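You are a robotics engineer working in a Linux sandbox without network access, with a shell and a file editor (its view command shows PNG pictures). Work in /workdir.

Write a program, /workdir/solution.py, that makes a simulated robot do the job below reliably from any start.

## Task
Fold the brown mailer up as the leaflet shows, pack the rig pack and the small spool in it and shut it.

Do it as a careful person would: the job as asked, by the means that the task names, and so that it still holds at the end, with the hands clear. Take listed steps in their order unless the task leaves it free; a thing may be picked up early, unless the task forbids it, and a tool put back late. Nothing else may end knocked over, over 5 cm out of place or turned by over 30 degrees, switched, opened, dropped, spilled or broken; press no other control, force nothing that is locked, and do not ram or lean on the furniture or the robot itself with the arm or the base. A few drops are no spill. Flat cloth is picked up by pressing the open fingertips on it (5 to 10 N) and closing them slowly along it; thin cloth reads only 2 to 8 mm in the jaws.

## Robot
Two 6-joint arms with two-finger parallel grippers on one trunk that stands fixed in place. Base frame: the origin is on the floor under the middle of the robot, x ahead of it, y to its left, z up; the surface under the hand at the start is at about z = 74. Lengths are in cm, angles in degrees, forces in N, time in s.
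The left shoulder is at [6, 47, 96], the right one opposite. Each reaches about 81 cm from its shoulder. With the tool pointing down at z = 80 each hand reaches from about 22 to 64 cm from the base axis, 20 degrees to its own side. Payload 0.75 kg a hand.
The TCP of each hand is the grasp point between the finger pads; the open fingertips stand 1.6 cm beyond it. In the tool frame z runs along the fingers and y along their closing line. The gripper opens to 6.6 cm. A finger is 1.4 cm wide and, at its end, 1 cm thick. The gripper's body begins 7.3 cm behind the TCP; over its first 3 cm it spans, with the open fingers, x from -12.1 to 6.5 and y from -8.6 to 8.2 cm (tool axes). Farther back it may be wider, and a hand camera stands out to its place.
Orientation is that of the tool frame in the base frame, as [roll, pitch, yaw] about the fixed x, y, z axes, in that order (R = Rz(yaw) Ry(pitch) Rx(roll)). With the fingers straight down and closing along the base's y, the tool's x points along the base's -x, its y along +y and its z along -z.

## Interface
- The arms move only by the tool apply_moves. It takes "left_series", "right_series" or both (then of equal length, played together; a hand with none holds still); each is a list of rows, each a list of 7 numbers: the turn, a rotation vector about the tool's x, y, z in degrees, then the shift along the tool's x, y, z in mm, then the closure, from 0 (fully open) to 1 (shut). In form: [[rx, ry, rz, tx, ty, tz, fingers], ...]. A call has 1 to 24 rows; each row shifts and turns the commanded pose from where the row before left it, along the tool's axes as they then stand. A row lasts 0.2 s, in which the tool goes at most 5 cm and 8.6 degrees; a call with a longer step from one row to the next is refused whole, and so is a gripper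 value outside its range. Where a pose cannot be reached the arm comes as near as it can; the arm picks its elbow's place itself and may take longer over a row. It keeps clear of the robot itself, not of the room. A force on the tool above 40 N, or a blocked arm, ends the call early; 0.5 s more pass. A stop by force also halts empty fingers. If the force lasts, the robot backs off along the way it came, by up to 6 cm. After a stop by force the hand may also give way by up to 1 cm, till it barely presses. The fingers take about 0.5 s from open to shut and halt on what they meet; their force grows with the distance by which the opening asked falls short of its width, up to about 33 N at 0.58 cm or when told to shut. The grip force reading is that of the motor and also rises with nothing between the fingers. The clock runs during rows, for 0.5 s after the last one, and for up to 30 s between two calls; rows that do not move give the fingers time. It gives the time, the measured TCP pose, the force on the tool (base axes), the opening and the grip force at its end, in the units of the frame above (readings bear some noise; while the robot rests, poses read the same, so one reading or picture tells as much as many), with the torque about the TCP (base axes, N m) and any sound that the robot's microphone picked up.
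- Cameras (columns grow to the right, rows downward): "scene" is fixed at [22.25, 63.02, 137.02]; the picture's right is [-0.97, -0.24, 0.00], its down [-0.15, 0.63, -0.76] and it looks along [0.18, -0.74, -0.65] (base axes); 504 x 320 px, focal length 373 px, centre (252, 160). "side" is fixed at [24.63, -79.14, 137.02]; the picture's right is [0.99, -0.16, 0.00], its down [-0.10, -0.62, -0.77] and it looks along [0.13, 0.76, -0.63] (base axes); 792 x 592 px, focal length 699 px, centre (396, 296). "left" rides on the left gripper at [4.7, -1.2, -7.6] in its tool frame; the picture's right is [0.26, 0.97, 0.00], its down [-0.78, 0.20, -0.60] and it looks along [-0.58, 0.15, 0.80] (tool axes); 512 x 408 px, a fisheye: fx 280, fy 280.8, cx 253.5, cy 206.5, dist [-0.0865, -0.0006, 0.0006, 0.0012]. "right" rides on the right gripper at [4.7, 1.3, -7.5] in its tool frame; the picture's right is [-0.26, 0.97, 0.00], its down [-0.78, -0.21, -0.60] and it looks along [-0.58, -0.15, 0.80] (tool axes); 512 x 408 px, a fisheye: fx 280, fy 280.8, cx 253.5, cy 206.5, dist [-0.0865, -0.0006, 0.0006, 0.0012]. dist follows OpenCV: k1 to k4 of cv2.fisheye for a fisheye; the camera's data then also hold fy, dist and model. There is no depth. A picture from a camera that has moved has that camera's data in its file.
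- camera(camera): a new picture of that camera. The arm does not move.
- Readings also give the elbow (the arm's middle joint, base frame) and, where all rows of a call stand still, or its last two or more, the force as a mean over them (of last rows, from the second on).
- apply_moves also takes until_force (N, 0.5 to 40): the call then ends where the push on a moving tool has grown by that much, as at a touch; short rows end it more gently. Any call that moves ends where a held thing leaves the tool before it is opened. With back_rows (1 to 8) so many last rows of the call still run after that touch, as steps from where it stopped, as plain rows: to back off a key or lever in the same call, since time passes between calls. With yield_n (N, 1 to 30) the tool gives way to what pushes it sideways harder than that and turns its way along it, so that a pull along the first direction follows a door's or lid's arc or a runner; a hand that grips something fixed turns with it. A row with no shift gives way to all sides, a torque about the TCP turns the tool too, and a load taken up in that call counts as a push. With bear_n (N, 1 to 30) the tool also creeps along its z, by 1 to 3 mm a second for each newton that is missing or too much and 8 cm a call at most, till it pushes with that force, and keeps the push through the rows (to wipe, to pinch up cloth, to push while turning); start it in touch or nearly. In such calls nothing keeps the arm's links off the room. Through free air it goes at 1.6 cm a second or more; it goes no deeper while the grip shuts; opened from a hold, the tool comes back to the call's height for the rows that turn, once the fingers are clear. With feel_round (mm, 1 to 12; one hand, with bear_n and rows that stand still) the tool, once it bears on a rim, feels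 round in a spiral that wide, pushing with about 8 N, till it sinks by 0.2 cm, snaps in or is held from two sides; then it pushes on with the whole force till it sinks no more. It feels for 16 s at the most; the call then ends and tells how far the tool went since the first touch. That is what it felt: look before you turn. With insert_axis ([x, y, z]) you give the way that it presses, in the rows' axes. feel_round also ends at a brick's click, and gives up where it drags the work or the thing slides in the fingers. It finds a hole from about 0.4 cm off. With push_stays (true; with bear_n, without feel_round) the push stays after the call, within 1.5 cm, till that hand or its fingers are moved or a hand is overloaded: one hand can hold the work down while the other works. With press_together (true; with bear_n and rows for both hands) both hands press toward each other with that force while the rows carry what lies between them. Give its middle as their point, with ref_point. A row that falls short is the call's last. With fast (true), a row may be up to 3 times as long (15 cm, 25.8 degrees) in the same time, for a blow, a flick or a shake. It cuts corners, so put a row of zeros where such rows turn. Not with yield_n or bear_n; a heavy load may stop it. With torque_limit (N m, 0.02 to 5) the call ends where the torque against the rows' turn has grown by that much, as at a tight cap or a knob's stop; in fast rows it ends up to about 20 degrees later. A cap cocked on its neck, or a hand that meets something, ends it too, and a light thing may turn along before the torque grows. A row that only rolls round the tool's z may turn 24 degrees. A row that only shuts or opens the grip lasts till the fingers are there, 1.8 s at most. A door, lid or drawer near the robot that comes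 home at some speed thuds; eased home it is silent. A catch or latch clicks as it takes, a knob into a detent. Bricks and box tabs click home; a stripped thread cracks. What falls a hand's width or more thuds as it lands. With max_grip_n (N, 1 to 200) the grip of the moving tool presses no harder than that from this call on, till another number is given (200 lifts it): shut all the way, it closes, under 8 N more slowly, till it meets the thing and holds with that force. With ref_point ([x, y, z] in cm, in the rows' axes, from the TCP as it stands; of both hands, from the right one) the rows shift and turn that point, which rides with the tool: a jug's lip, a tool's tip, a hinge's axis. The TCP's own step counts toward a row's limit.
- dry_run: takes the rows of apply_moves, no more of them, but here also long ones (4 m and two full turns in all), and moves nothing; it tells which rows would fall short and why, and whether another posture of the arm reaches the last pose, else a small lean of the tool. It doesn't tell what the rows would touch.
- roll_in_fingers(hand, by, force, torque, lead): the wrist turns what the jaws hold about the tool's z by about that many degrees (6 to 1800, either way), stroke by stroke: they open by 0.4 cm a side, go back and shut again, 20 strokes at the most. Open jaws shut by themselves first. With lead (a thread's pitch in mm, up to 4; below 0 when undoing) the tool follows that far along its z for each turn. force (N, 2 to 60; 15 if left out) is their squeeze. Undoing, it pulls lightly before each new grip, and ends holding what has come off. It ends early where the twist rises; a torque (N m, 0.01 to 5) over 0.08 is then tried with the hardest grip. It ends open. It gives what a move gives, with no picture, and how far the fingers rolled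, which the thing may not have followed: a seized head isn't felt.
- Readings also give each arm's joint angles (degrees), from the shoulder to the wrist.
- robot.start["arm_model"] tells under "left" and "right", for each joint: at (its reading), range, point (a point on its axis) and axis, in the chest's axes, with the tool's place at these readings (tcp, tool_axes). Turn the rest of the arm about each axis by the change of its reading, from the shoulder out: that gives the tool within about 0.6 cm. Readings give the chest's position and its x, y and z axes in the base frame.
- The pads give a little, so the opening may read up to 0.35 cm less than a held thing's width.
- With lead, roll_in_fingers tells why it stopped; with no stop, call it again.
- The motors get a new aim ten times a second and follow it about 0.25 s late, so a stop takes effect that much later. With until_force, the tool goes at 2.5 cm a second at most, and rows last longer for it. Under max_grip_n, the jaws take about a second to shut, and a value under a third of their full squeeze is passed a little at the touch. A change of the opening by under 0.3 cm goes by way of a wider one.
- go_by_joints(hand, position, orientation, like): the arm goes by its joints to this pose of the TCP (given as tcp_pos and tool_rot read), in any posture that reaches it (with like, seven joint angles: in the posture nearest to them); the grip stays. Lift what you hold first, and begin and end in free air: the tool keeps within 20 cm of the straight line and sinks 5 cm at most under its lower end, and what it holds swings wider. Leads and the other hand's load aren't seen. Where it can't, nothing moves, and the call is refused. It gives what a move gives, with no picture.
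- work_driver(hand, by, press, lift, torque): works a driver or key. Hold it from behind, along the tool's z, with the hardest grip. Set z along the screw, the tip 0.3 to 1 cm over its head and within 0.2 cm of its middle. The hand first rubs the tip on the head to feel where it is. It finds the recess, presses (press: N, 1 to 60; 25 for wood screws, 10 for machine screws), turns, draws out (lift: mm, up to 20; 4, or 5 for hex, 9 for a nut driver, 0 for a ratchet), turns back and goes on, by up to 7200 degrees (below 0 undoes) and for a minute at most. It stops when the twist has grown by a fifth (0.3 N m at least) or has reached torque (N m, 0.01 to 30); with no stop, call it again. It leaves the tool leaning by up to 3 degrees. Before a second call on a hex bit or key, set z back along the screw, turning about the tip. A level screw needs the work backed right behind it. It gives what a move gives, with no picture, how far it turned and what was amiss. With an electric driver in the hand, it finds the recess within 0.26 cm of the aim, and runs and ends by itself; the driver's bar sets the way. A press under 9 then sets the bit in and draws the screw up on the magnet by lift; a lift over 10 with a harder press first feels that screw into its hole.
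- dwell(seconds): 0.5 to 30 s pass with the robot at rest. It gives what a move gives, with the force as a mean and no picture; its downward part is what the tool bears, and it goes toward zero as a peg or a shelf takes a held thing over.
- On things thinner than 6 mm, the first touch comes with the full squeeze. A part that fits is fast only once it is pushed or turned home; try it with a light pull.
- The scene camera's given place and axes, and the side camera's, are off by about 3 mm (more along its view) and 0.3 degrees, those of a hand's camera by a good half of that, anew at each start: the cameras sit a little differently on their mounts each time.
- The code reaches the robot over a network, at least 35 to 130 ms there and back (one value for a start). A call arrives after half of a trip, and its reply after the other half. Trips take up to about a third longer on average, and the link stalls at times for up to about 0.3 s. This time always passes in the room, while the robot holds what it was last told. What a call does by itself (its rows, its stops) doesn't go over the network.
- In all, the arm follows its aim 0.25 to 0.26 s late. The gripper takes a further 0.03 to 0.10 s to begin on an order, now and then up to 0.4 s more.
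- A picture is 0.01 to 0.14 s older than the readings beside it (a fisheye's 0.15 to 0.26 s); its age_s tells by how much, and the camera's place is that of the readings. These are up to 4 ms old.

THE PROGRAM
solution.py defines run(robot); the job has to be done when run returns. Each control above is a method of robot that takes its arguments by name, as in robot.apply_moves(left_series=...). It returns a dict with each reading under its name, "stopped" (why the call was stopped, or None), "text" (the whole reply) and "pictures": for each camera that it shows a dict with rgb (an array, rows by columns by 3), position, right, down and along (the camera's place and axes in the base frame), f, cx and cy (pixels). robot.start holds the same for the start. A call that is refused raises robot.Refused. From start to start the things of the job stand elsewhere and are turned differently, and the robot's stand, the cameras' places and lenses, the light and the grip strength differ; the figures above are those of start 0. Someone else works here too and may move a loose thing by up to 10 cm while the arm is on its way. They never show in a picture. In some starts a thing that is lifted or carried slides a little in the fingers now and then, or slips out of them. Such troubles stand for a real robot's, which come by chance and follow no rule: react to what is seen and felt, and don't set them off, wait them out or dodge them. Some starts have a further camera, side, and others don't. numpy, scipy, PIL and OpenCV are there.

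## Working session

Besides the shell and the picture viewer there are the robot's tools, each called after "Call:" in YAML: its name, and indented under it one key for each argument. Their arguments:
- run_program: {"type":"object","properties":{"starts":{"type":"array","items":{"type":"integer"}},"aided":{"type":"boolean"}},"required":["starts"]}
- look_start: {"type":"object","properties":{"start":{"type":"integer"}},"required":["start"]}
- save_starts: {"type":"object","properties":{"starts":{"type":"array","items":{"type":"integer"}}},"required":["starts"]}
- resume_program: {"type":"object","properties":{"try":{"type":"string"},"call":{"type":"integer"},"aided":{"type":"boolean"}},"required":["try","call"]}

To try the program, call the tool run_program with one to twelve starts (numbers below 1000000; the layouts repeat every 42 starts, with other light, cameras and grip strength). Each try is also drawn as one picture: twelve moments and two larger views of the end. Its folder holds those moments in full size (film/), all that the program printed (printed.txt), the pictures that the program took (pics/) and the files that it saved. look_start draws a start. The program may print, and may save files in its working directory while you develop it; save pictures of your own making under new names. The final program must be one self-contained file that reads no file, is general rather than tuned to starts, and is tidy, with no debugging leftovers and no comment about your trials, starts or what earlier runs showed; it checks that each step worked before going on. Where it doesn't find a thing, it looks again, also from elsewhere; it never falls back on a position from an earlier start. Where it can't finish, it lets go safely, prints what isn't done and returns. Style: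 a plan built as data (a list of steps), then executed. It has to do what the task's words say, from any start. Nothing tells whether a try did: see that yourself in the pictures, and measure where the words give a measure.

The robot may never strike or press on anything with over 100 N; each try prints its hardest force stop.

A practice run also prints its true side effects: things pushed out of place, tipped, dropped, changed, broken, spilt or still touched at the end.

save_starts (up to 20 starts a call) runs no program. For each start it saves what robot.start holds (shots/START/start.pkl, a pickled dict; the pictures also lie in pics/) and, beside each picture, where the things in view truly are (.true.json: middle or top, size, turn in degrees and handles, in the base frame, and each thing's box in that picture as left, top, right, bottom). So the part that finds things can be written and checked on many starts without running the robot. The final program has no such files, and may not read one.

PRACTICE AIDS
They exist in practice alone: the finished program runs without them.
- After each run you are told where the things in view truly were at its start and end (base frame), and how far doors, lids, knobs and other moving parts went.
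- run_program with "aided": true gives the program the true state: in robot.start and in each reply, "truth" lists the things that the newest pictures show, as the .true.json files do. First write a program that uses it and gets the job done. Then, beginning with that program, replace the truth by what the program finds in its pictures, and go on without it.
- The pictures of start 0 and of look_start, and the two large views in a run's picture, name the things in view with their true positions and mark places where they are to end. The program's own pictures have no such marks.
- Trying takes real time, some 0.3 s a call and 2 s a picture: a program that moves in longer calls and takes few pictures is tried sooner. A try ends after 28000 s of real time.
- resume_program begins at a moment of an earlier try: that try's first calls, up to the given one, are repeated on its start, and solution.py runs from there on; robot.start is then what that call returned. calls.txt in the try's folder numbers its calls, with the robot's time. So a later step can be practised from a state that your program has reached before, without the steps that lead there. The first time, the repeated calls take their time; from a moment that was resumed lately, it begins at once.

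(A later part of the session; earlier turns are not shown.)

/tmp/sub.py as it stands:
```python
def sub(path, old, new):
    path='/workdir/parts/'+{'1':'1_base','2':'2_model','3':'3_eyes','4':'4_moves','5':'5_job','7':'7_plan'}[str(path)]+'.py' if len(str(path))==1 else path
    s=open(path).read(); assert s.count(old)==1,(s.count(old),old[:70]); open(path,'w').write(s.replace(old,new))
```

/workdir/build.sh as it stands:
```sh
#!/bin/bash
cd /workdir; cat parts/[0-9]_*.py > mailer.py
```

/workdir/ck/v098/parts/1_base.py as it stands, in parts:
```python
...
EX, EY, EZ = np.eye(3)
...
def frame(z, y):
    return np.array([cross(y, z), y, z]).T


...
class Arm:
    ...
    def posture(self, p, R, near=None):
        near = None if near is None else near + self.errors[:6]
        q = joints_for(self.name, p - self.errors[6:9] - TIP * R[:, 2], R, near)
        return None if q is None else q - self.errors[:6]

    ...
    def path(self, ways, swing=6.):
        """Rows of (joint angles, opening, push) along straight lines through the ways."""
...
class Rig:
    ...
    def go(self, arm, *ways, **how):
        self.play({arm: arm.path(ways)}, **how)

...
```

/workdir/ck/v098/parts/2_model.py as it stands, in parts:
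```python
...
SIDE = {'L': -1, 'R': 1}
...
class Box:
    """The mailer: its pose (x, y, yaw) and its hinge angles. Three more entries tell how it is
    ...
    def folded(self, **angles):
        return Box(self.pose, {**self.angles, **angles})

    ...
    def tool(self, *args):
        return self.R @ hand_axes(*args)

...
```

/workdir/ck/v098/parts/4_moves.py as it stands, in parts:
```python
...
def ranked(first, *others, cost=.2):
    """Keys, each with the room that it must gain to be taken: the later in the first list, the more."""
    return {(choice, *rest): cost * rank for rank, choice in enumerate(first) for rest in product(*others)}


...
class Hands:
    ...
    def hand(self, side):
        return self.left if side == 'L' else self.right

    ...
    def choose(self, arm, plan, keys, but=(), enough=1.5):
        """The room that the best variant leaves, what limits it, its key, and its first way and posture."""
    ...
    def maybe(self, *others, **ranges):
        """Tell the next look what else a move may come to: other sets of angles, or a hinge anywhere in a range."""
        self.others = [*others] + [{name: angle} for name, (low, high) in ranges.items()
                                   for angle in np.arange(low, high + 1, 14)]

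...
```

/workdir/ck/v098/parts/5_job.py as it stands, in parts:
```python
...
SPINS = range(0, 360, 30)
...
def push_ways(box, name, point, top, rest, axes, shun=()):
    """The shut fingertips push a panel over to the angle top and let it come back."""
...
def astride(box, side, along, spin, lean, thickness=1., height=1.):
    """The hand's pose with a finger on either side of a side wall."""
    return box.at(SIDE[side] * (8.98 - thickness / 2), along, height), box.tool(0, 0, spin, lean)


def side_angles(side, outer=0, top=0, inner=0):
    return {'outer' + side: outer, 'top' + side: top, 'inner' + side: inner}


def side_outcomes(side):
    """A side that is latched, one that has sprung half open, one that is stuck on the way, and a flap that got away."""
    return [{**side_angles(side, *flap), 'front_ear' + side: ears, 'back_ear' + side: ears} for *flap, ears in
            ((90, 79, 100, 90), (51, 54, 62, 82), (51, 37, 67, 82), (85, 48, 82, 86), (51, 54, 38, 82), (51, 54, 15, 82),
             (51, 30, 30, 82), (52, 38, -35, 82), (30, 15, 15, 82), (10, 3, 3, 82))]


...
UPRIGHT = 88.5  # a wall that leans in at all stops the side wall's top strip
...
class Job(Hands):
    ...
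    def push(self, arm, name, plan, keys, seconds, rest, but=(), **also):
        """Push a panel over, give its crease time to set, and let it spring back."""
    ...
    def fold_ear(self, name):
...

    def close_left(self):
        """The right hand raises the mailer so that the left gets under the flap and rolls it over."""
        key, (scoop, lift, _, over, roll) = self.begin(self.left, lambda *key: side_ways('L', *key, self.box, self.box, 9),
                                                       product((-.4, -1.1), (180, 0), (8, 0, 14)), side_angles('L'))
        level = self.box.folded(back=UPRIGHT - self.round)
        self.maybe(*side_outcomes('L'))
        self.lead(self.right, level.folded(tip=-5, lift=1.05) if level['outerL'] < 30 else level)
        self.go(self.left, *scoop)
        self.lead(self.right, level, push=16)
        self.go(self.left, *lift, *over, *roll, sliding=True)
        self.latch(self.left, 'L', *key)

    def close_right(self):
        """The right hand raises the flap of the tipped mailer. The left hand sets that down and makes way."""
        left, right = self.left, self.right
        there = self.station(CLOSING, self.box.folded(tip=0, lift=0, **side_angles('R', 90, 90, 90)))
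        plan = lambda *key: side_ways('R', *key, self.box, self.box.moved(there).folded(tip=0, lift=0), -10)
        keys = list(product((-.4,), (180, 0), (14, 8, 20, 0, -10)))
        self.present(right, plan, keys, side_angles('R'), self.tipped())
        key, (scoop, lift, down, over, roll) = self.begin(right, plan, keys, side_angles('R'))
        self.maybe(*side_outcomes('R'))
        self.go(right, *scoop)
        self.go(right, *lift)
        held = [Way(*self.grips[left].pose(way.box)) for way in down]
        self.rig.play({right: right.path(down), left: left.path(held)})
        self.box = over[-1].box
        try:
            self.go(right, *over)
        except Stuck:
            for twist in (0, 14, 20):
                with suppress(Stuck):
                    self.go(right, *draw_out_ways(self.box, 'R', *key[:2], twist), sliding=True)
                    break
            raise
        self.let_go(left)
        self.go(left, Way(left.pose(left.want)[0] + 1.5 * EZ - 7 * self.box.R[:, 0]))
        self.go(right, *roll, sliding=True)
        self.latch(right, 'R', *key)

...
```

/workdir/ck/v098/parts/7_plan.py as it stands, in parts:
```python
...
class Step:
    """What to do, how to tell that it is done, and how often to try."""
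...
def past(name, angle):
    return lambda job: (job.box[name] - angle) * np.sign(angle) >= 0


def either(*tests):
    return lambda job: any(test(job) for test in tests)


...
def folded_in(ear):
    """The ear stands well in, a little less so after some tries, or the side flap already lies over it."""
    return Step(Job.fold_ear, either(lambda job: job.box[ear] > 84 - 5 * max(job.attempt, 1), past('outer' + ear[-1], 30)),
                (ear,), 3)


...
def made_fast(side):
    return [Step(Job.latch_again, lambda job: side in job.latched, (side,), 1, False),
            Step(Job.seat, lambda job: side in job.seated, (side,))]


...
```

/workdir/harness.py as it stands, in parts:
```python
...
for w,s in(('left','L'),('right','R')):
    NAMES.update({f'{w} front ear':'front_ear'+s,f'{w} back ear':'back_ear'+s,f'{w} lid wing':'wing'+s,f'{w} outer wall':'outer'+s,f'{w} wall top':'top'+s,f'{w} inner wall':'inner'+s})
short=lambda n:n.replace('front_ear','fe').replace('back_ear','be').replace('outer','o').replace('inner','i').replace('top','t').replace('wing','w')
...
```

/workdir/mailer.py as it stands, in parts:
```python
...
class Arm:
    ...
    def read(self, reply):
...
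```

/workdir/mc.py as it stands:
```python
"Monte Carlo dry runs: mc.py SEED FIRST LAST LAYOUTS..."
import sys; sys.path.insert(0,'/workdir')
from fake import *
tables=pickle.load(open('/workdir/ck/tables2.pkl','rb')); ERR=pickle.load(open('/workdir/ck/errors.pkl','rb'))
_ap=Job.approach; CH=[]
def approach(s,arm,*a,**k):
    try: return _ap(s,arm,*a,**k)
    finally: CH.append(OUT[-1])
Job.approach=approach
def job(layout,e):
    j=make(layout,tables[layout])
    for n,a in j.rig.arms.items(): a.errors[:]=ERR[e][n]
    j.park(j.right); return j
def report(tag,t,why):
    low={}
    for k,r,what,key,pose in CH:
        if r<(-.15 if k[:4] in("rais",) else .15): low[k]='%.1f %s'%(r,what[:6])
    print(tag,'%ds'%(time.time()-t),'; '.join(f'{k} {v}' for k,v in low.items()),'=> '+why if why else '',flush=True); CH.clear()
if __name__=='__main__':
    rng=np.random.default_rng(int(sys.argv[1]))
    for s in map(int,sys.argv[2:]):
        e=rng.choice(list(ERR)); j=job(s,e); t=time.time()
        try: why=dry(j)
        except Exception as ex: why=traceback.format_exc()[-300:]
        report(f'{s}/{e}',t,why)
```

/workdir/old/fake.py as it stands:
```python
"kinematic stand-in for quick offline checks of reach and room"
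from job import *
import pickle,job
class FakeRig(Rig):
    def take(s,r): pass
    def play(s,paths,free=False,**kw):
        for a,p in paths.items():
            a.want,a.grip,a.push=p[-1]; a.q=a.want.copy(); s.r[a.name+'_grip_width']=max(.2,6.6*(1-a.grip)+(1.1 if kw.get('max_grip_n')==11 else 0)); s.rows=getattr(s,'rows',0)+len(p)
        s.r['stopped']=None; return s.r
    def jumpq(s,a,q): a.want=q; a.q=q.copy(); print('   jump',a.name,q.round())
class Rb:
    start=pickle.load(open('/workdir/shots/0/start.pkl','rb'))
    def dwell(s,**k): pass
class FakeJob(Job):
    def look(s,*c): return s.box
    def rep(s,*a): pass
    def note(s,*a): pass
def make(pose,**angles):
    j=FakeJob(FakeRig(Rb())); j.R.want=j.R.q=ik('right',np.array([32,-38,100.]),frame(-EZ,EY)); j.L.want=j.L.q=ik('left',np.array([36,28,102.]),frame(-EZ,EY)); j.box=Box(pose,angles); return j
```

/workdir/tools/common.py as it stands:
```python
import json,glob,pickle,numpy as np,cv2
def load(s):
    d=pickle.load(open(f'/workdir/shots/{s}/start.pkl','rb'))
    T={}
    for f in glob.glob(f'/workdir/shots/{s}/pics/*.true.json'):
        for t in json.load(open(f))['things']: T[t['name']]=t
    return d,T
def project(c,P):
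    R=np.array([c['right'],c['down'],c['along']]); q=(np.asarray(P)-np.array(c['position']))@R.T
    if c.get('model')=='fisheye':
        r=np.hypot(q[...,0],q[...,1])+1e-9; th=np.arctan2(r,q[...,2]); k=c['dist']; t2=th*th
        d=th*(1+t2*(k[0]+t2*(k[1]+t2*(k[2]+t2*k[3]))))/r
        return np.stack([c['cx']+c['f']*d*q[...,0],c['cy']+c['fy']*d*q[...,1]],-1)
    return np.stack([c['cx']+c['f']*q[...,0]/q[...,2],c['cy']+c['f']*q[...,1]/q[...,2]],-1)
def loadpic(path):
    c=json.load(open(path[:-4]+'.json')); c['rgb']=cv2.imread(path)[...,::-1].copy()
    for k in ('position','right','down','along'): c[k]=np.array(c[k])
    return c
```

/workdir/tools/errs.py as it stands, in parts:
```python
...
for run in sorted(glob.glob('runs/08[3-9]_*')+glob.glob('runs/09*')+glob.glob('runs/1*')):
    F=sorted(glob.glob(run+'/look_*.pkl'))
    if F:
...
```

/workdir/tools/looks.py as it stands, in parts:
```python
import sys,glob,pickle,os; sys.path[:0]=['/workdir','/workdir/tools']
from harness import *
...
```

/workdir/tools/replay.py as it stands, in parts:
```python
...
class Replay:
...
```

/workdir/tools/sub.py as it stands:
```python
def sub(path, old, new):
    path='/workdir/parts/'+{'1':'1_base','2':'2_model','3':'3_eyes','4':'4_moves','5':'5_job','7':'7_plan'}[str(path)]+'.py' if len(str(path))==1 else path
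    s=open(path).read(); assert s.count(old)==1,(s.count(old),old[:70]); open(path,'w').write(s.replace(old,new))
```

View /workdir/view/a.png

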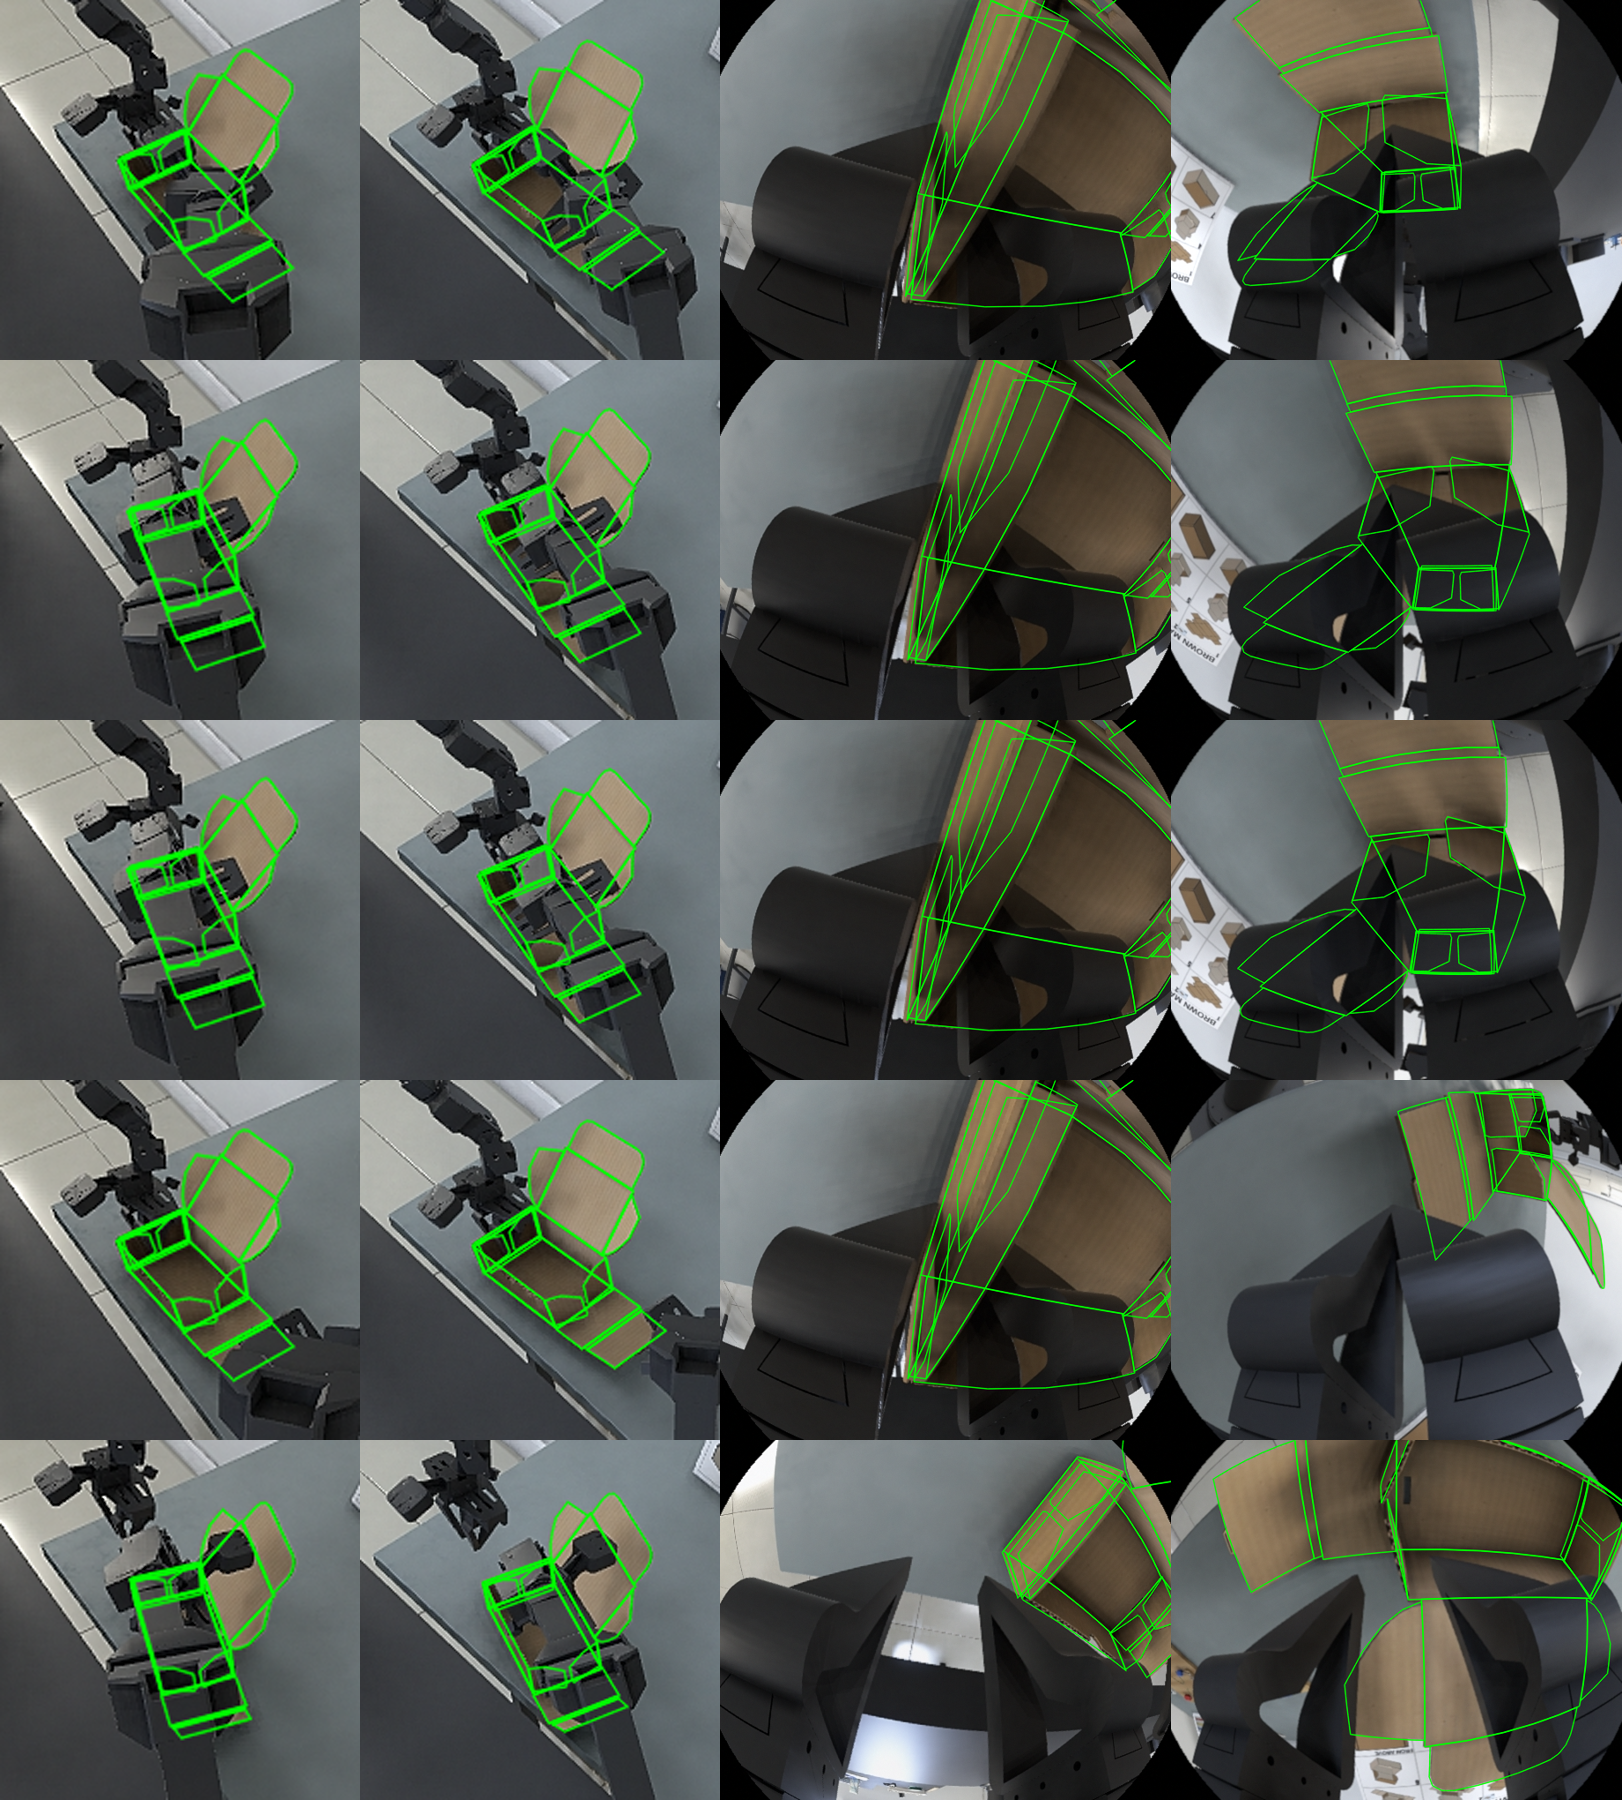

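```bash
cd /workdir; export OMP_NUM_THREADS=1; cat > /tmp/ears.py <<'E'
import sys; sys.path[:0]=['/workdir','/workdir/tools']
from looks import *
first=True
for run in sorted(glob.glob('runs/0[89]*_start*')):
    Ls=[]
    for f in sorted(glob.glob(run+'/look_*.pkl')):
        try: Ls.append(pickle.load(open(f,'rb')))
        except Exception as e: pass
    if not Ls: continue
    if first: print(Ls[0].keys(), Ls[0]['step']); first=False
    for side,word in (('L','close_left'),('R','close_right')):
        idx=[i for i,L in enumerate(Ls) if word in str(L['step']).replace(' ','_') and L.get('true')]
        if len(idx)<2: continue
        a,b=Ls[idx[0]],Ls[idx[1]]; ta,tb=a['true'][1],b['true'][1]
        fo=a.get('found') or a.get('fit')
        est=fo[1] if fo else {}
        if min(ta['back_ear'+side],ta['front_ear'+side])<80 or tb['outer'+side]<80:
            print(run[5:],side,'true be %.0f fe %.0f'%(ta['back_ear'+side],ta['front_ear'+side]),'walls %.0f %.0f'%(ta['back'],ta['front']),'est %.0f %.0f'%(est.get('back_ear'+side,0),est.get('front_ear'+side,0)),'-> outer %.0f'%tb['outer'+side])
E
python /tmp/ears.py 2>&1 | tail -70; cat harness.py | head -60
```

```text
dict_keys(['states', 'doubt', 'arms', 'grips', 'step', 'cameras', 'pics', 'nth', 'true', 'known']) ratchet back_earL
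080_start13 L true be 90 fe 78 walls 90 87 est 0 0 -> outer 90
082_start21 L true be 87 fe 90 walls 90 89 est 0 0 -> outer 0
082_start21 R true be 93 fe 79 walls 90 88 est 0 0 -> outer 90
083_start11 R true be 79 fe 88 walls 89 86 est 0 0 -> outer 90
084_start49 R true be 88 fe 80 walls 90 86 est 0 0 -> outer 90
085_start48 R true be 80 fe 90 walls 90 85 est 0 0 -> outer 90
085_start50 R true be 82 fe 79 walls 91 89 est 0 0 -> outer 90
089_start61 L true be 79 fe 90 walls 90 88 est 0 0 -> outer 90
089_start65 R true be 79 fe 83 walls 89 86 est 0 0 -> outer 90
090_start66 L true be 90 fe 80 walls 91 86 est 0 0 -> outer 52
090_start68 L true be 92 fe 78 walls 90 88 est 0 0 -> outer 90
090_start70 R true be 80 fe 88 walls 90 85 est 0 0 -> outer 65
090_start71 R true be 80 fe 81 walls 91 85 est 0 0 -> outer 90
090_start72 L true be 93 fe 78 walls 90 89 est 0 0 -> outer 90
090_start72 R true be 79 fe 90 walls 89 85 est 0 0 -> outer 90
090_start73 L true be 93 fe 87 walls 91 88 est 0 0 -> outer 52
090_start74 R true be 82 fe 74 walls 89 91 est 0 0 -> outer 90
090_start76 L true be 90 fe 76 walls 90 88 est 0 0 -> outer 90
090_start78 L true be 92 fe 77 walls 90 91 est 0 0 -> outer 90
091_start108 L true be 93 fe 88 walls 90 88 est 0 0 -> outer 50
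091_start110 R true be 83 fe 76 walls 88 89 est 0 0 -> outer 90
091_start80 L true be 92 fe 76 walls 88 88 est 0 0 -> outer 90
091_start80 R true be 83 fe 75 walls 88 85 est 0 0 -> outer 90
091_start81 R true be 81 fe 85 walls 89 85 est 0 0 -> outer 60
091_start82 L true be 93 fe 79 walls 88 88 est 0 0 -> outer 90
092_start86 L true be 91 fe 75 walls 88 86 est 0 0 -> outer 90
092_start89 R true be 88 fe 79 walls 89 88 est 0 0 -> outer 90
092_start90 L true be 88 fe 77 walls 88 88 est 0 0 -> outer 90
092_start91 R true be 89 fe 79 walls 88 86 est 0 0 -> outer 90
092_start92 R true be 80 fe 79 walls 89 90 est 0 0 -> outer 90
092_start93 R true be 88 fe 80 walls 88 85 est 0 0 -> outer 62
093_start100 L true be 93 fe 78 walls 89 88 est 0 0 -> outer 90
093_start102 R true be 94 fe 78 walls 88 89 est 0 0 -> outer 90
093_start107 L true be 89 fe 80 walls 89 89 est 0 0 -> outer 90
093_start107 R true be 80 fe 87 walls 88 84 est 0 0 -> outer 90
093_start96 L true be 93 fe 78 walls 88 89 est 0 0 -> outer 90
093_start97 R true be 81 fe 79 walls 89 85 est 0 0 -> outer 90
093_start98 L true be 93 fe 76 walls 89 88 est 0 0 -> outer 90
093_start99 R true be 84 fe 77 walls 87 85 est 0 0 -> outer 90
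"development only: runs mailer.py with logging, checkpoints and (optionally) the truth in place of vision"
import sys,os,time,pickle,copy,traceback
sys.path.insert(0,'/workdir')
import mailer
from mailer import *
np.set_printoptions(precision=1,suppress=True,linewidth=200)
NAMES={'front wall':'front','back wall':'back','lid':'lid','tuck flap':'tuck'}
for w,s in(('left','L'),('right','R')):
    NAMES.update({f'{w} front ear':'front_ear'+s,f'{w} back ear':'back_ear'+s,f'{w} lid wing':'wing'+s,f'{w} outer wall':'outer'+s,f'{w} wall top':'top'+s,f'{w} inner wall':'inner'+s})
short=lambda n:n.replace('front_ear','fe').replace('back_ear','be').replace('outer','o').replace('inner','i').replace('top','t').replace('wing','w')
def log(*a):
    with open('log.txt','a') as f: print(*a,file=f)
class Proxy:
    def __init__(s,robot,calls=0):
        s.robot,s.start,s.Refused,s.calls,s.truth,s.time,s.pics=robot,robot.start,robot.Refused,calls,{},0,[]; s.note(robot.start); s.wait=0; s.peak=0
    def note(s,r):
        for t in r.get('truth') or []: s.truth[t['name']]=dict(t,call=s.calls)
        s.time=r.get('time',s.time)
    shown={}; nth=0
    def trace(s,r,kw):
        h='left' if 'left_series' in kw else 'right'; b=s.job.box; A={NAMES[t['name'][13:]]:t['now'] for t in r.get('truth') or [] if 'now' in t and t['name'][13:] in NAMES}
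        new={k:v for k,v in A.items() if abs(v-s.shown.get(k,0))>2}; s.shown={**s.shown,**new}
        log('    ~%s w%.2f/%.0f'%(h[0],r[h+'_grip_width'],r[h+'_finger_force']),'F%d,%d,%d'%tuple(np.array(r[h+'_ft_force'])@b.R),' '.join(f'{short(k)}={v:.0f}' for k,v in new.items()))
    def fine(s,r):
        j=s.job; b=j.box; a=copy.copy(j.left); a.read(r); p,R=a.pose(a.q); T={t['name'][6:]:t for t in r.get('truth') or [] if t['name'].startswith('brown')}
        f=lambda x:'%.1f,%.1f'%tuple(((np.array(x)-b.origin)@b.R)[1:]); g=lambda n,k='centre':T.get('mailer'+n,{}).get(k)
        ac=R[:,1]*np.sign(R[:,1]@b.R[:,1])*a.width/2; c=lambda n:f(j.offset+g(n,'pivot')) if g(n) else '-'; n=lambda n:'%.0f'%g(n,'now') if g(n) else '-'
        log('    =%d'%s.calls,'%s %s'%(g('','yaw'),g('','tilt')),'lid',n(' lid'),c(' lid'),'tuck',n(' tuck flap'),c(' tuck flap'),'wR',n(' right lid wing'),'| front',f(p-ac),'rear',f(p+ac),'w%.2f/%.0f'%(a.width,r['left_finger_force']),'F%d,%d'%tuple((a.force@b.R)[1:]),'R%.2f/%.0f'%(r['right_grip_width'],r['right_finger_force']))
    def __getattr__(s,name):
        def call(**kw):
            t=time.time(); s.calls+=1
            try: r=getattr(s.robot,name)(**kw)
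            except s.Refused as e: log('    refused',name,str(e)[:110]); raise
            s.wait+=time.time()-t; s.note(r)
            if name=='camera': s.pics.append((s.calls,kw['camera'])); s.nth+=1
            if r.get('stopped'): log('    stop',s.calls,re.sub('the held thing |; the commanded.*|stopped in |the force on the tool passed its limit at |\\(the readings.*','',str(r['stopped']))[:70])
            if TRACE and name=='apply_moves' and (lambda h:r[h+'_grip_width']>.5 and r[h+'_finger_force']>2 or r[h+'_ft_force'][2]>7)('left' if 'left_series' in kw else 'right') and s.job.key.split()[0] in TRACE: s.trace(r,kw)
            if mailer.ROWS<24 and name in('apply_moves','go_by_joints'): s.fine(r)
            for m in re.findall('heard[^\n]*',r['text']): log('    ',m[7:30])
            return r
        return call
class DevJob(Job):
    use_truth=True; offset=NOTHING; last=NOTHING; shown={}; key=''
    def true_box(s,base,since):
        T={k:t for k,t in s.rig.robot.truth.items() if t['call']>=since}
        if 'brown mailer' not in T: return None,{}
        m=T['brown mailer']; A={NAMES[k[13:]]:t['now'] for k,t in T.items() if 'now' in t and k[13:] in NAMES}
        s.tilt=m['tilt']
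        return Box(s.offset+[*m['centre'][:2],m['yaw']],{**base.angles,**{k:v for k,v in A.items() if abs(v)>1.5 or base[k]}}),A
    def choose(s,arm,*a,**k):
        r=s.chosen=super().choose(arm,*a,**k); return r
    def approach(s,*a,**k):
        try: return super().approach(*a,**k)
        finally: r=s.chosen; sys._getframe(1).f_code.co_name=='present' or log('   ',','.join('%.3g'%v for v in np.hstack(r[2])) if r[2] else '','' if r[0]>.7 else '%.1f %s'%(r[0],r[1][4:10]))
    def begin(s,*a,**k):
        r=super().begin(*a,**k)
        return r
    def observe(s,states,doubt,odds):
        rb=s.rig.robot; since=rb.calls+1; rb.pics=[]; t0=time.process_time()
        state=dict(states=[(b.pose,b.angles) for b in states],doubt=doubt,arms=copy.deepcopy(s.rig.arms),grips=[g.name for g in s.grips.values()],step=s.key,
```

```bash
cd /workdir; export OMP_NUM_THREADS=1; cat > /tmp/room.py <<'E'
import sys; sys.path[:0]=['/workdir','/workdir/tools']
from replay import *
import time, pickle
r=Replay('099_start129'); j=r.job; S=pickle.load(open('/tmp/s129.pkl','rb'))
def test(label,box,name,shun=True,but=(),top=156):
    j.box=box; sign,back=1,name.startswith('back')
    j.left.want=j.left.q=j.left.posture(*astride(box,'L',-1,180,14)); j.left.gap=0
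    j.right.want=j.right.q=j.right.posture(np.array([41,-40,102.]),frame(-EZ,EY))
    twin=('front_ear' if back else 'back_ear')+'R'
    def plan(lean,spin):
        def axes(angle):
            part=np.clip((angle-15)/55,0,1) if back else 1
            return j.box.tool(90-sign*(90+lean[0]*part),48+(lean[1]-48)*part,spin)
        point=(sign*11.8,6.6) if back else (sign*11.7,-6.6)
        return push_ways(j.box,name,point,top,80,axes,[twin] if shun else [])
    leans=[(35,40),(35,25),(0,35),(70,35),(70,25)] if back else [(15,38),(30,38),(0,38),(35,27),(60,30)]
    t=time.time(); c=j.choose(j.right,plan,ranked(leans,SPINS),[name,*but],1.2); print(label,name,'shun',shun,but,top,'%.2f'%c[0],c[1:3],'%.1fs'%(time.time()-t))
b=Box(*S[362]).folded(tip=10)
for name in('back_earR','front_earR'):
    test('as was',b,name); test('as was',b,name,False); test('flat flap',b.folded(outerR=0,topR=0,innerR=0),name)
    test('twin 86',b.folded(**{('front_earR' if name[0]=='b' else 'back_earR'):86}),name)
    test('as was',b,name,True,list(side_angles('R')))
    test('as was',b,name,False,['front_earR','back_earR'])
    test('as was',b,name,True,(),135)
E
python /tmp/room.py
```

```text
as was back_earR shun True () 156 -0.80 ('the mailer', ((35, 40), 240)) 2.2s
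as was back_earR shun False () 156 1.12 ('the mailer', ((35, 25), 210)) 1.0s
flat flap back_earR shun True () 156 -0.80 ('the mailer', ((35, 40), 240)) 2.1s
twin 86 back_earR shun True () 156 -0.80 ('the mailer', ((35, 40), 240)) 1.9s
as was back_earR shun True ['outerR', 'topR', 'innerR'] 156 -0.80 ('the mailer', ((35, 40), 240)) 1.8s
as was back_earR shun False ['front_earR', 'back_earR'] 156 1.12 ('the mailer', ((35, 25), 210)) 1.0s
as was back_earR shun True () 135 -0.80 ('the mailer', ((35, 40), 240)) 1.7s
as was front_earR shun True () 156 0.99 ('the mailer', ((30, 38), 90)) 1.2s
as was front_earR shun False () 156 1.20 ('the joints', ((30, 38), 120)) 1.0s
flat flap front_earR shun True () 156 1.04 ('the mailer', ((15, 38), 270)) 0.7s
twin 86 front_earR shun True () 156 0.90 ('the mailer', ((30, 38), 150)) 1.2s
as was front_earR shun True ['outerR', 'topR', 'innerR'] 156 1.04 ('the mailer', ((15, 38), 270)) 0.7s
as was front_earR shun False ['front_earR', 'back_earR'] 156 1.20 ('the joints', ((30, 38), 120)) 0.9s
as was front_earR shun True () 135 0.97 ('the mailer', ((15, 38), 90)) 0.9s
```

```bash
cd /workdir; export OMP_NUM_THREADS=1; cat > /tmp/e.py <<'E'
from sub import sub
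sub(1, "import re\nfrom contextlib", "import re\nfrom collections import Counter\nfrom contextlib")
sub(5, """        self.tilts = {'back_earL': -2.5, 'front': -2.3}
""", """        self.tilts, self.sweeps = {'back_earL': -2.5, 'front': -2.3}, Counter()
""")
sub(5, """    def fold_ear(self, name):
        sign, back = SIDE[name[-1]], name.startswith('back')
""", """    def fold_ear(self, name):
        \"\"\"A straight ear is easily mistaken, so the first sweep begins as far out as it can stand.
        The fingers only get at a back ear past a folded front one by brushing that.\"\"\"
        sign, back = SIDE[name[-1]], name.startswith('back')
        twin = ('front_ear' if back else 'back_ear') + name[-1]
        farthest, brushes = 180 if self.sweeps[name] else 5 if back else -14, back and self.sweeps[twin]
""")
sub(5, """            return push_ways(self.box, name, point, 156 + 2 * self.attempt, 80, axes, [twin])
        twin = ('front_ear' if back else 'back_ear') + name[-1]
""", """            box = self.box.folded(**{name: min(self.box[name], farthest)})
            return push_ways(box, name, point, 156 + 2 * self.attempt, 80, axes, [] if brushes else [twin])
""")
sub(5, """        keys, sagged = ranked(leans, SPINS), dict(front=78) if name == 'front_earL' else {}
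""", """        keys, also = ranked(leans, SPINS), dict(front=78) if name == 'front_earL' else {twin: 72} if brushes else {}
""")
sub(5, """        self.push(self.hand(name[-1]), name, plan, keys, 3, 86, **sagged)
""", """        self.push(self.hand(name[-1]), name, plan, keys, 3, 86, **also)
        self.sweeps[name] += 1

    def ear_in_the_way(self, side):
        \"\"\"An ear that stands out over a side flap would stop it. It is put right while there are rounds to spare.\"\"\"
        return self.round < 2 and self.box['outer' + side] < 30 and min(self.box[ear] for ear in ears(side)) < 66
""")
sub(5, """        level = self.box.folded(back=UPRIGHT - self.round)
""", """        if self.ear_in_the_way('L'):
            return
        level = self.box.folded(back=UPRIGHT - min(self.round, 2))
""")
sub(5, """        self.maybe(*side_outcomes('R'))
        self.go(right, *scoop)
""", """        if self.ear_in_the_way('R'):
            return
        self.maybe(*side_outcomes('R'))
        self.go(right, *scoop)
""")
sub(4, """def side_angles(side, outer=0""", """def ears(side):
    return 'back_ear' + side, 'front_ear' + side


def side_angles(side, outer=0""")
sub(5, """[*side_angles(side), 'front_ear' + side, 'back_ear' + side], 3)""", """[*side_angles(side), *ears(side)], 3)""")
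sub(4, """    return [{**side_angles(side, *flap), 'front_ear' + side: ears, 'back_ear' + side: ears} for *flap, ears in""",
       """    return [{**side_angles(side, *flap), **dict.fromkeys(ears(side), ear)} for *flap, ear in""")
sub(7, '''def folded_in(ear):
    """The ear stands well in, a little less so after some tries, or the side flap already lies over it."""
    return Step(Job.fold_ear, either(lambda job: job.box[ear] > 84 - 5 * max(job.attempt, 1), past('outer' + ear[-1], 30)),
                (ear,), 3)
''', '''def stands_in(job, ear):
    """The ear has been swept over and has stayed in. A little less will do after a second sweep, and for a
    back ear that is hard to get at by now."""
    easy = job.sweeps[ear] == 1 and (ear.startswith('front') or not job.sweeps['front_ear' + ear[-1]])
    return job.sweeps[ear] and job.box[ear] > (79 if easy else 73)


def ears_folded(side):
    """Each ear comes twice, as the push on one may drag the other out. Under a raised side flap they are left alone."""
    return [Step(Job.fold_ear, either(partial(stands_in, ear=ear), past('outer' + side, 30)), (ear,), 3)
            for ear in ears(side) * 2]
''')
sub(7, "*map(folded_in, ('back_earL', 'front_earL', 'back_earL')),", "*ears_folded('L'),")
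sub(7, "*map(folded_in, ('back_earR', 'front_earR', 'back_earR')),", "*ears_folded('R'),")
sub(7, "*made_fast('L')]),", "*made_fast('L')], 4),")
sub(7, "*made_fast('R')]),", "*made_fast('R')], 4),")
E
ls parts; PYTHONPATH=tools:$PYTHONPATH python /tmp/e.py && ./build.sh && cat mc.py | head -40; (timeout 200 python mc.py 1 3 10 & timeout 200 python mc.py 2 5 12; wait) 2>&1 | tail
```

```text
1_base.py
2_model.py
3_eyes.py
4_moves.py
5_job.py
7_plan.py
3/68 13s  
5/85 16s  
10/72 14s  
12/54 15s  
Traceback (most recent call last):
  File "/tmp/e.py", line 43, in <module>
    sub(4, """def side_angles(side, outer=0""", """def ears(side):
    ~~~^^^^^^^^^^^^^^^^^^^^^^^^^^^^^^^^^^^^^^^^^^^^^^^^^^^^^^^^^^^
        return 'back_ear' + side, 'front_ear' + side
        ^^^^^^^^^^^^^^^^^^^^^^^^^^^^^^^^^^^^^^^^^^^^
    
    
    
    
    def side_angles(side, outer=0""")
    ^^^^^^^^^^^^^^^^^^^^^^^^^^^^^^^^^
  File "/tmp/sub.py", line 3, in sub
    s=open(path).read(); assert s.count(old)==1,(s.count(old),old[:70]); open(path,'w').write(s.replace(old,new))
                                ^^^^^^^^^^^^^^^
AssertionError: (0, 'def side_angles(side, outer=0')
```

```bash
cd /workdir; export OMP_NUM_THREADS=1; grep -n "def side_angles" parts/*; cat build.sh; cat /tmp/sub.py; python - <<'E'
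s=open('/tmp/e.py').read()
i=s.index('sub(4, """def side_angles')
open('/tmp/e2.py','w').write('from sub import sub\n'+s[i:].replace('sub(4,','sub(5,'))
E
PYTHONPATH=tools:$PYTHONPATH python /tmp/e2.py && ./build.sh; diff mailer.py solution.py; cat mc.py | head -50
```

```text
parts/5_job.py:86:def side_angles(side, outer=0, top=0, inner=0):
#!/bin/bash
cd /workdir; cat parts/[0-9]_*.py > mailer.py
def sub(path, old, new):
    path='/workdir/parts/'+{'1':'1_base','2':'2_model','3':'3_eyes','4':'4_moves','5':'5_job','7':'7_plan'}[str(path)]+'.py' if len(str(path))==1 else path
    s=open(path).read(); assert s.count(old)==1,(s.count(old),old[:70]); open(path,'w').write(s.replace(old,new))
9d8
< from collections import Counter
1422,1425d1420
< def ears(side):
<     return 'back_ear' + side, 'front_ear' + side
< 
< 
1432c1427
<     return [{**side_angles(side, *flap), **dict.fromkeys(ears(side), ear)} for *flap, ear in
---
>     return [{**side_angles(side, *flap), 'front_ear' + side: ears, 'back_ear' + side: ears} for *flap, ears in
1603c1598
<         self.tilts, self.sweeps = {'back_earL': -2.5, 'front': -2.3}, Counter()
---
>         self.tilts = {'back_earL': -2.5, 'front': -2.3}
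1824,1825d1818
<         """A straight ear is easily mistaken, so the first sweep begins as far out as it can stand.
<         The fingers only get at a back ear past a folded front one by brushing that."""
1827,1828d1819
<         twin = ('front_ear' if back else 'back_ear') + name[-1]
<         farthest, brushes = 180 if self.sweeps[name] else 5 if back else -14, back and self.sweeps[twin]
1835,1836c1826,1827
<             box = self.box.folded(**{name: min(self.box[name], farthest)})
<             return push_ways(box, name, point, 156 + 2 * self.attempt, 80, axes, [] if brushes else [twin])
---
>             return push_ways(self.box, name, point, 156 + 2 * self.attempt, 80, axes, [twin])
>         twin = ('front_ear' if back else 'back_ear') + name[-1]
1838c1829
<         keys, also = ranked(leans, SPINS), dict(front=78) if name == 'front_earL' else {twin: 72} if brushes else {}
---
>         keys, sagged = ranked(leans, SPINS), dict(front=78) if name == 'front_earL' else {}
1841,1846c1832
<         self.push(self.hand(name[-1]), name, plan, keys, 3, 86, **also)
<         self.sweeps[name] += 1
< 
<     def ear_in_the_way(self, side):
<         """An ear that stands out over a side flap would stop it. It is put right while there are rounds to spare."""
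<         return self.round < 2 and self.box['outer' + side] < 30 and min(self.box[ear] for ear in ears(side)) < 66
---
>         self.push(self.hand(name[-1]), name, plan, keys, 3, 86, **sagged)
1856,1858c1842
<         if self.ear_in_the_way('L'):
<             return
<         level = self.box.folded(back=UPRIGHT - min(self.round, 2))
---
>         level = self.box.folded(back=UPRIGHT - self.round)
1874,1875d1857
<         if self.ear_in_the_way('R'):
<             return
1947c1929
<                                     [*side_angles(side), *ears(side)], 3)
---
>                                     [*side_angles(side), 'front_ear' + side, 'back_ear' + side], 3)
2203,2213c2185,2188
< def stands_in(job, ear):
<     """The ear has been swept over and has stayed in. A little less will do after a second sweep, and for a
<     back ear that is hard to get at by now."""
<     easy = job.sweeps[ear] == 1 and (ear.startswith('front') or not job.sweeps['front_ear' + ear[-1]])
<     return job.sweeps[ear] and job.box[ear] > (79 if easy else 73)
< 
< 
< def ears_folded(side):
<     """Each ear comes twice, as the push on one may drag the other out. Under a raised side flap they are left alone."""
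<     return [Step(Job.fold_ear, either(partial(stands_in, ear=ear), past('outer' + side, 30)), (ear,), 3)
<             for ear in ears(side) * 2]
---
> def folded_in(ear):
>     """The ear stands well in, a little less so after some tries, or the side flap already lies over it."""
>     return Step(Job.fold_ear, either(lambda job: job.box[ear] > 84 - 5 * max(job.attempt, 1), past('outer' + ear[-1], 30)),
>                 (ear,), 3)
2248c2223
<         *ears_folded('L'),
---
>         *map(folded_in, ('back_earL', 'front_earL', 'back_earL')),
2251c2226
<         *made_fast('L')], 4),
---
>         *made_fast('L')]),
2254c2229
<         *ears_folded('R'),
---
>         *map(folded_in, ('back_earR', 'front_earR', 'back_earR')),
2256c2231
<         *made_fast('R')], 4),
---
>         *made_fast('R')]),
"Monte Carlo dry runs: mc.py SEED FIRST LAST LAYOUTS..."
import sys; sys.path.insert(0,'/workdir')
from fake import *
tables=pickle.load(open('/workdir/ck/tables2.pkl','rb')); ERR=pickle.load(open('/workdir/ck/errors.pkl','rb'))
_ap=Job.approach; CH=[]
def approach(s,arm,*a,**k):
    try: return _ap(s,arm,*a,**k)
    finally: CH.append(OUT[-1])
Job.approach=approach
def job(layout,e):
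    j=make(layout,tables[layout])
    for n,a in j.rig.arms.items(): a.errors[:]=ERR[e][n]
    j.park(j.right); return j
def report(tag,t,why):
    low={}
    for k,r,what,key,pose in CH:
        if r<(-.15 if k[:4] in("rais",) else .15): low[k]='%.1f %s'%(r,what[:6])
    print(tag,'%ds'%(time.time()-t),'; '.join(f'{k} {v}' for k,v in low.items()),'=> '+why if why else '',flush=True); CH.clear()
if __name__=='__main__':
    rng=np.random.default_rng(int(sys.argv[1]))
    for s in map(int,sys.argv[2:]):
        e=rng.choice(list(ERR)); j=job(s,e); t=time.time()
        try: why=dry(j)
        except Exception as ex: why=traceback.format_exc()[-300:]
        report(f'{s}/{e}',t,why)
```

```bash
cd /workdir; export OMP_NUM_THREADS=1; (timeout 200 python mc.py 1 3 10 & timeout 200 python mc.py 2 5 12; wait) 2>&1 | tail; mkdir -p ck/v100; cp -r parts ck/v100/; cp mailer.py solution.py
```

```text
3/68 16s  
5/85 18s  
10/72 17s  
12/54 21s  
```

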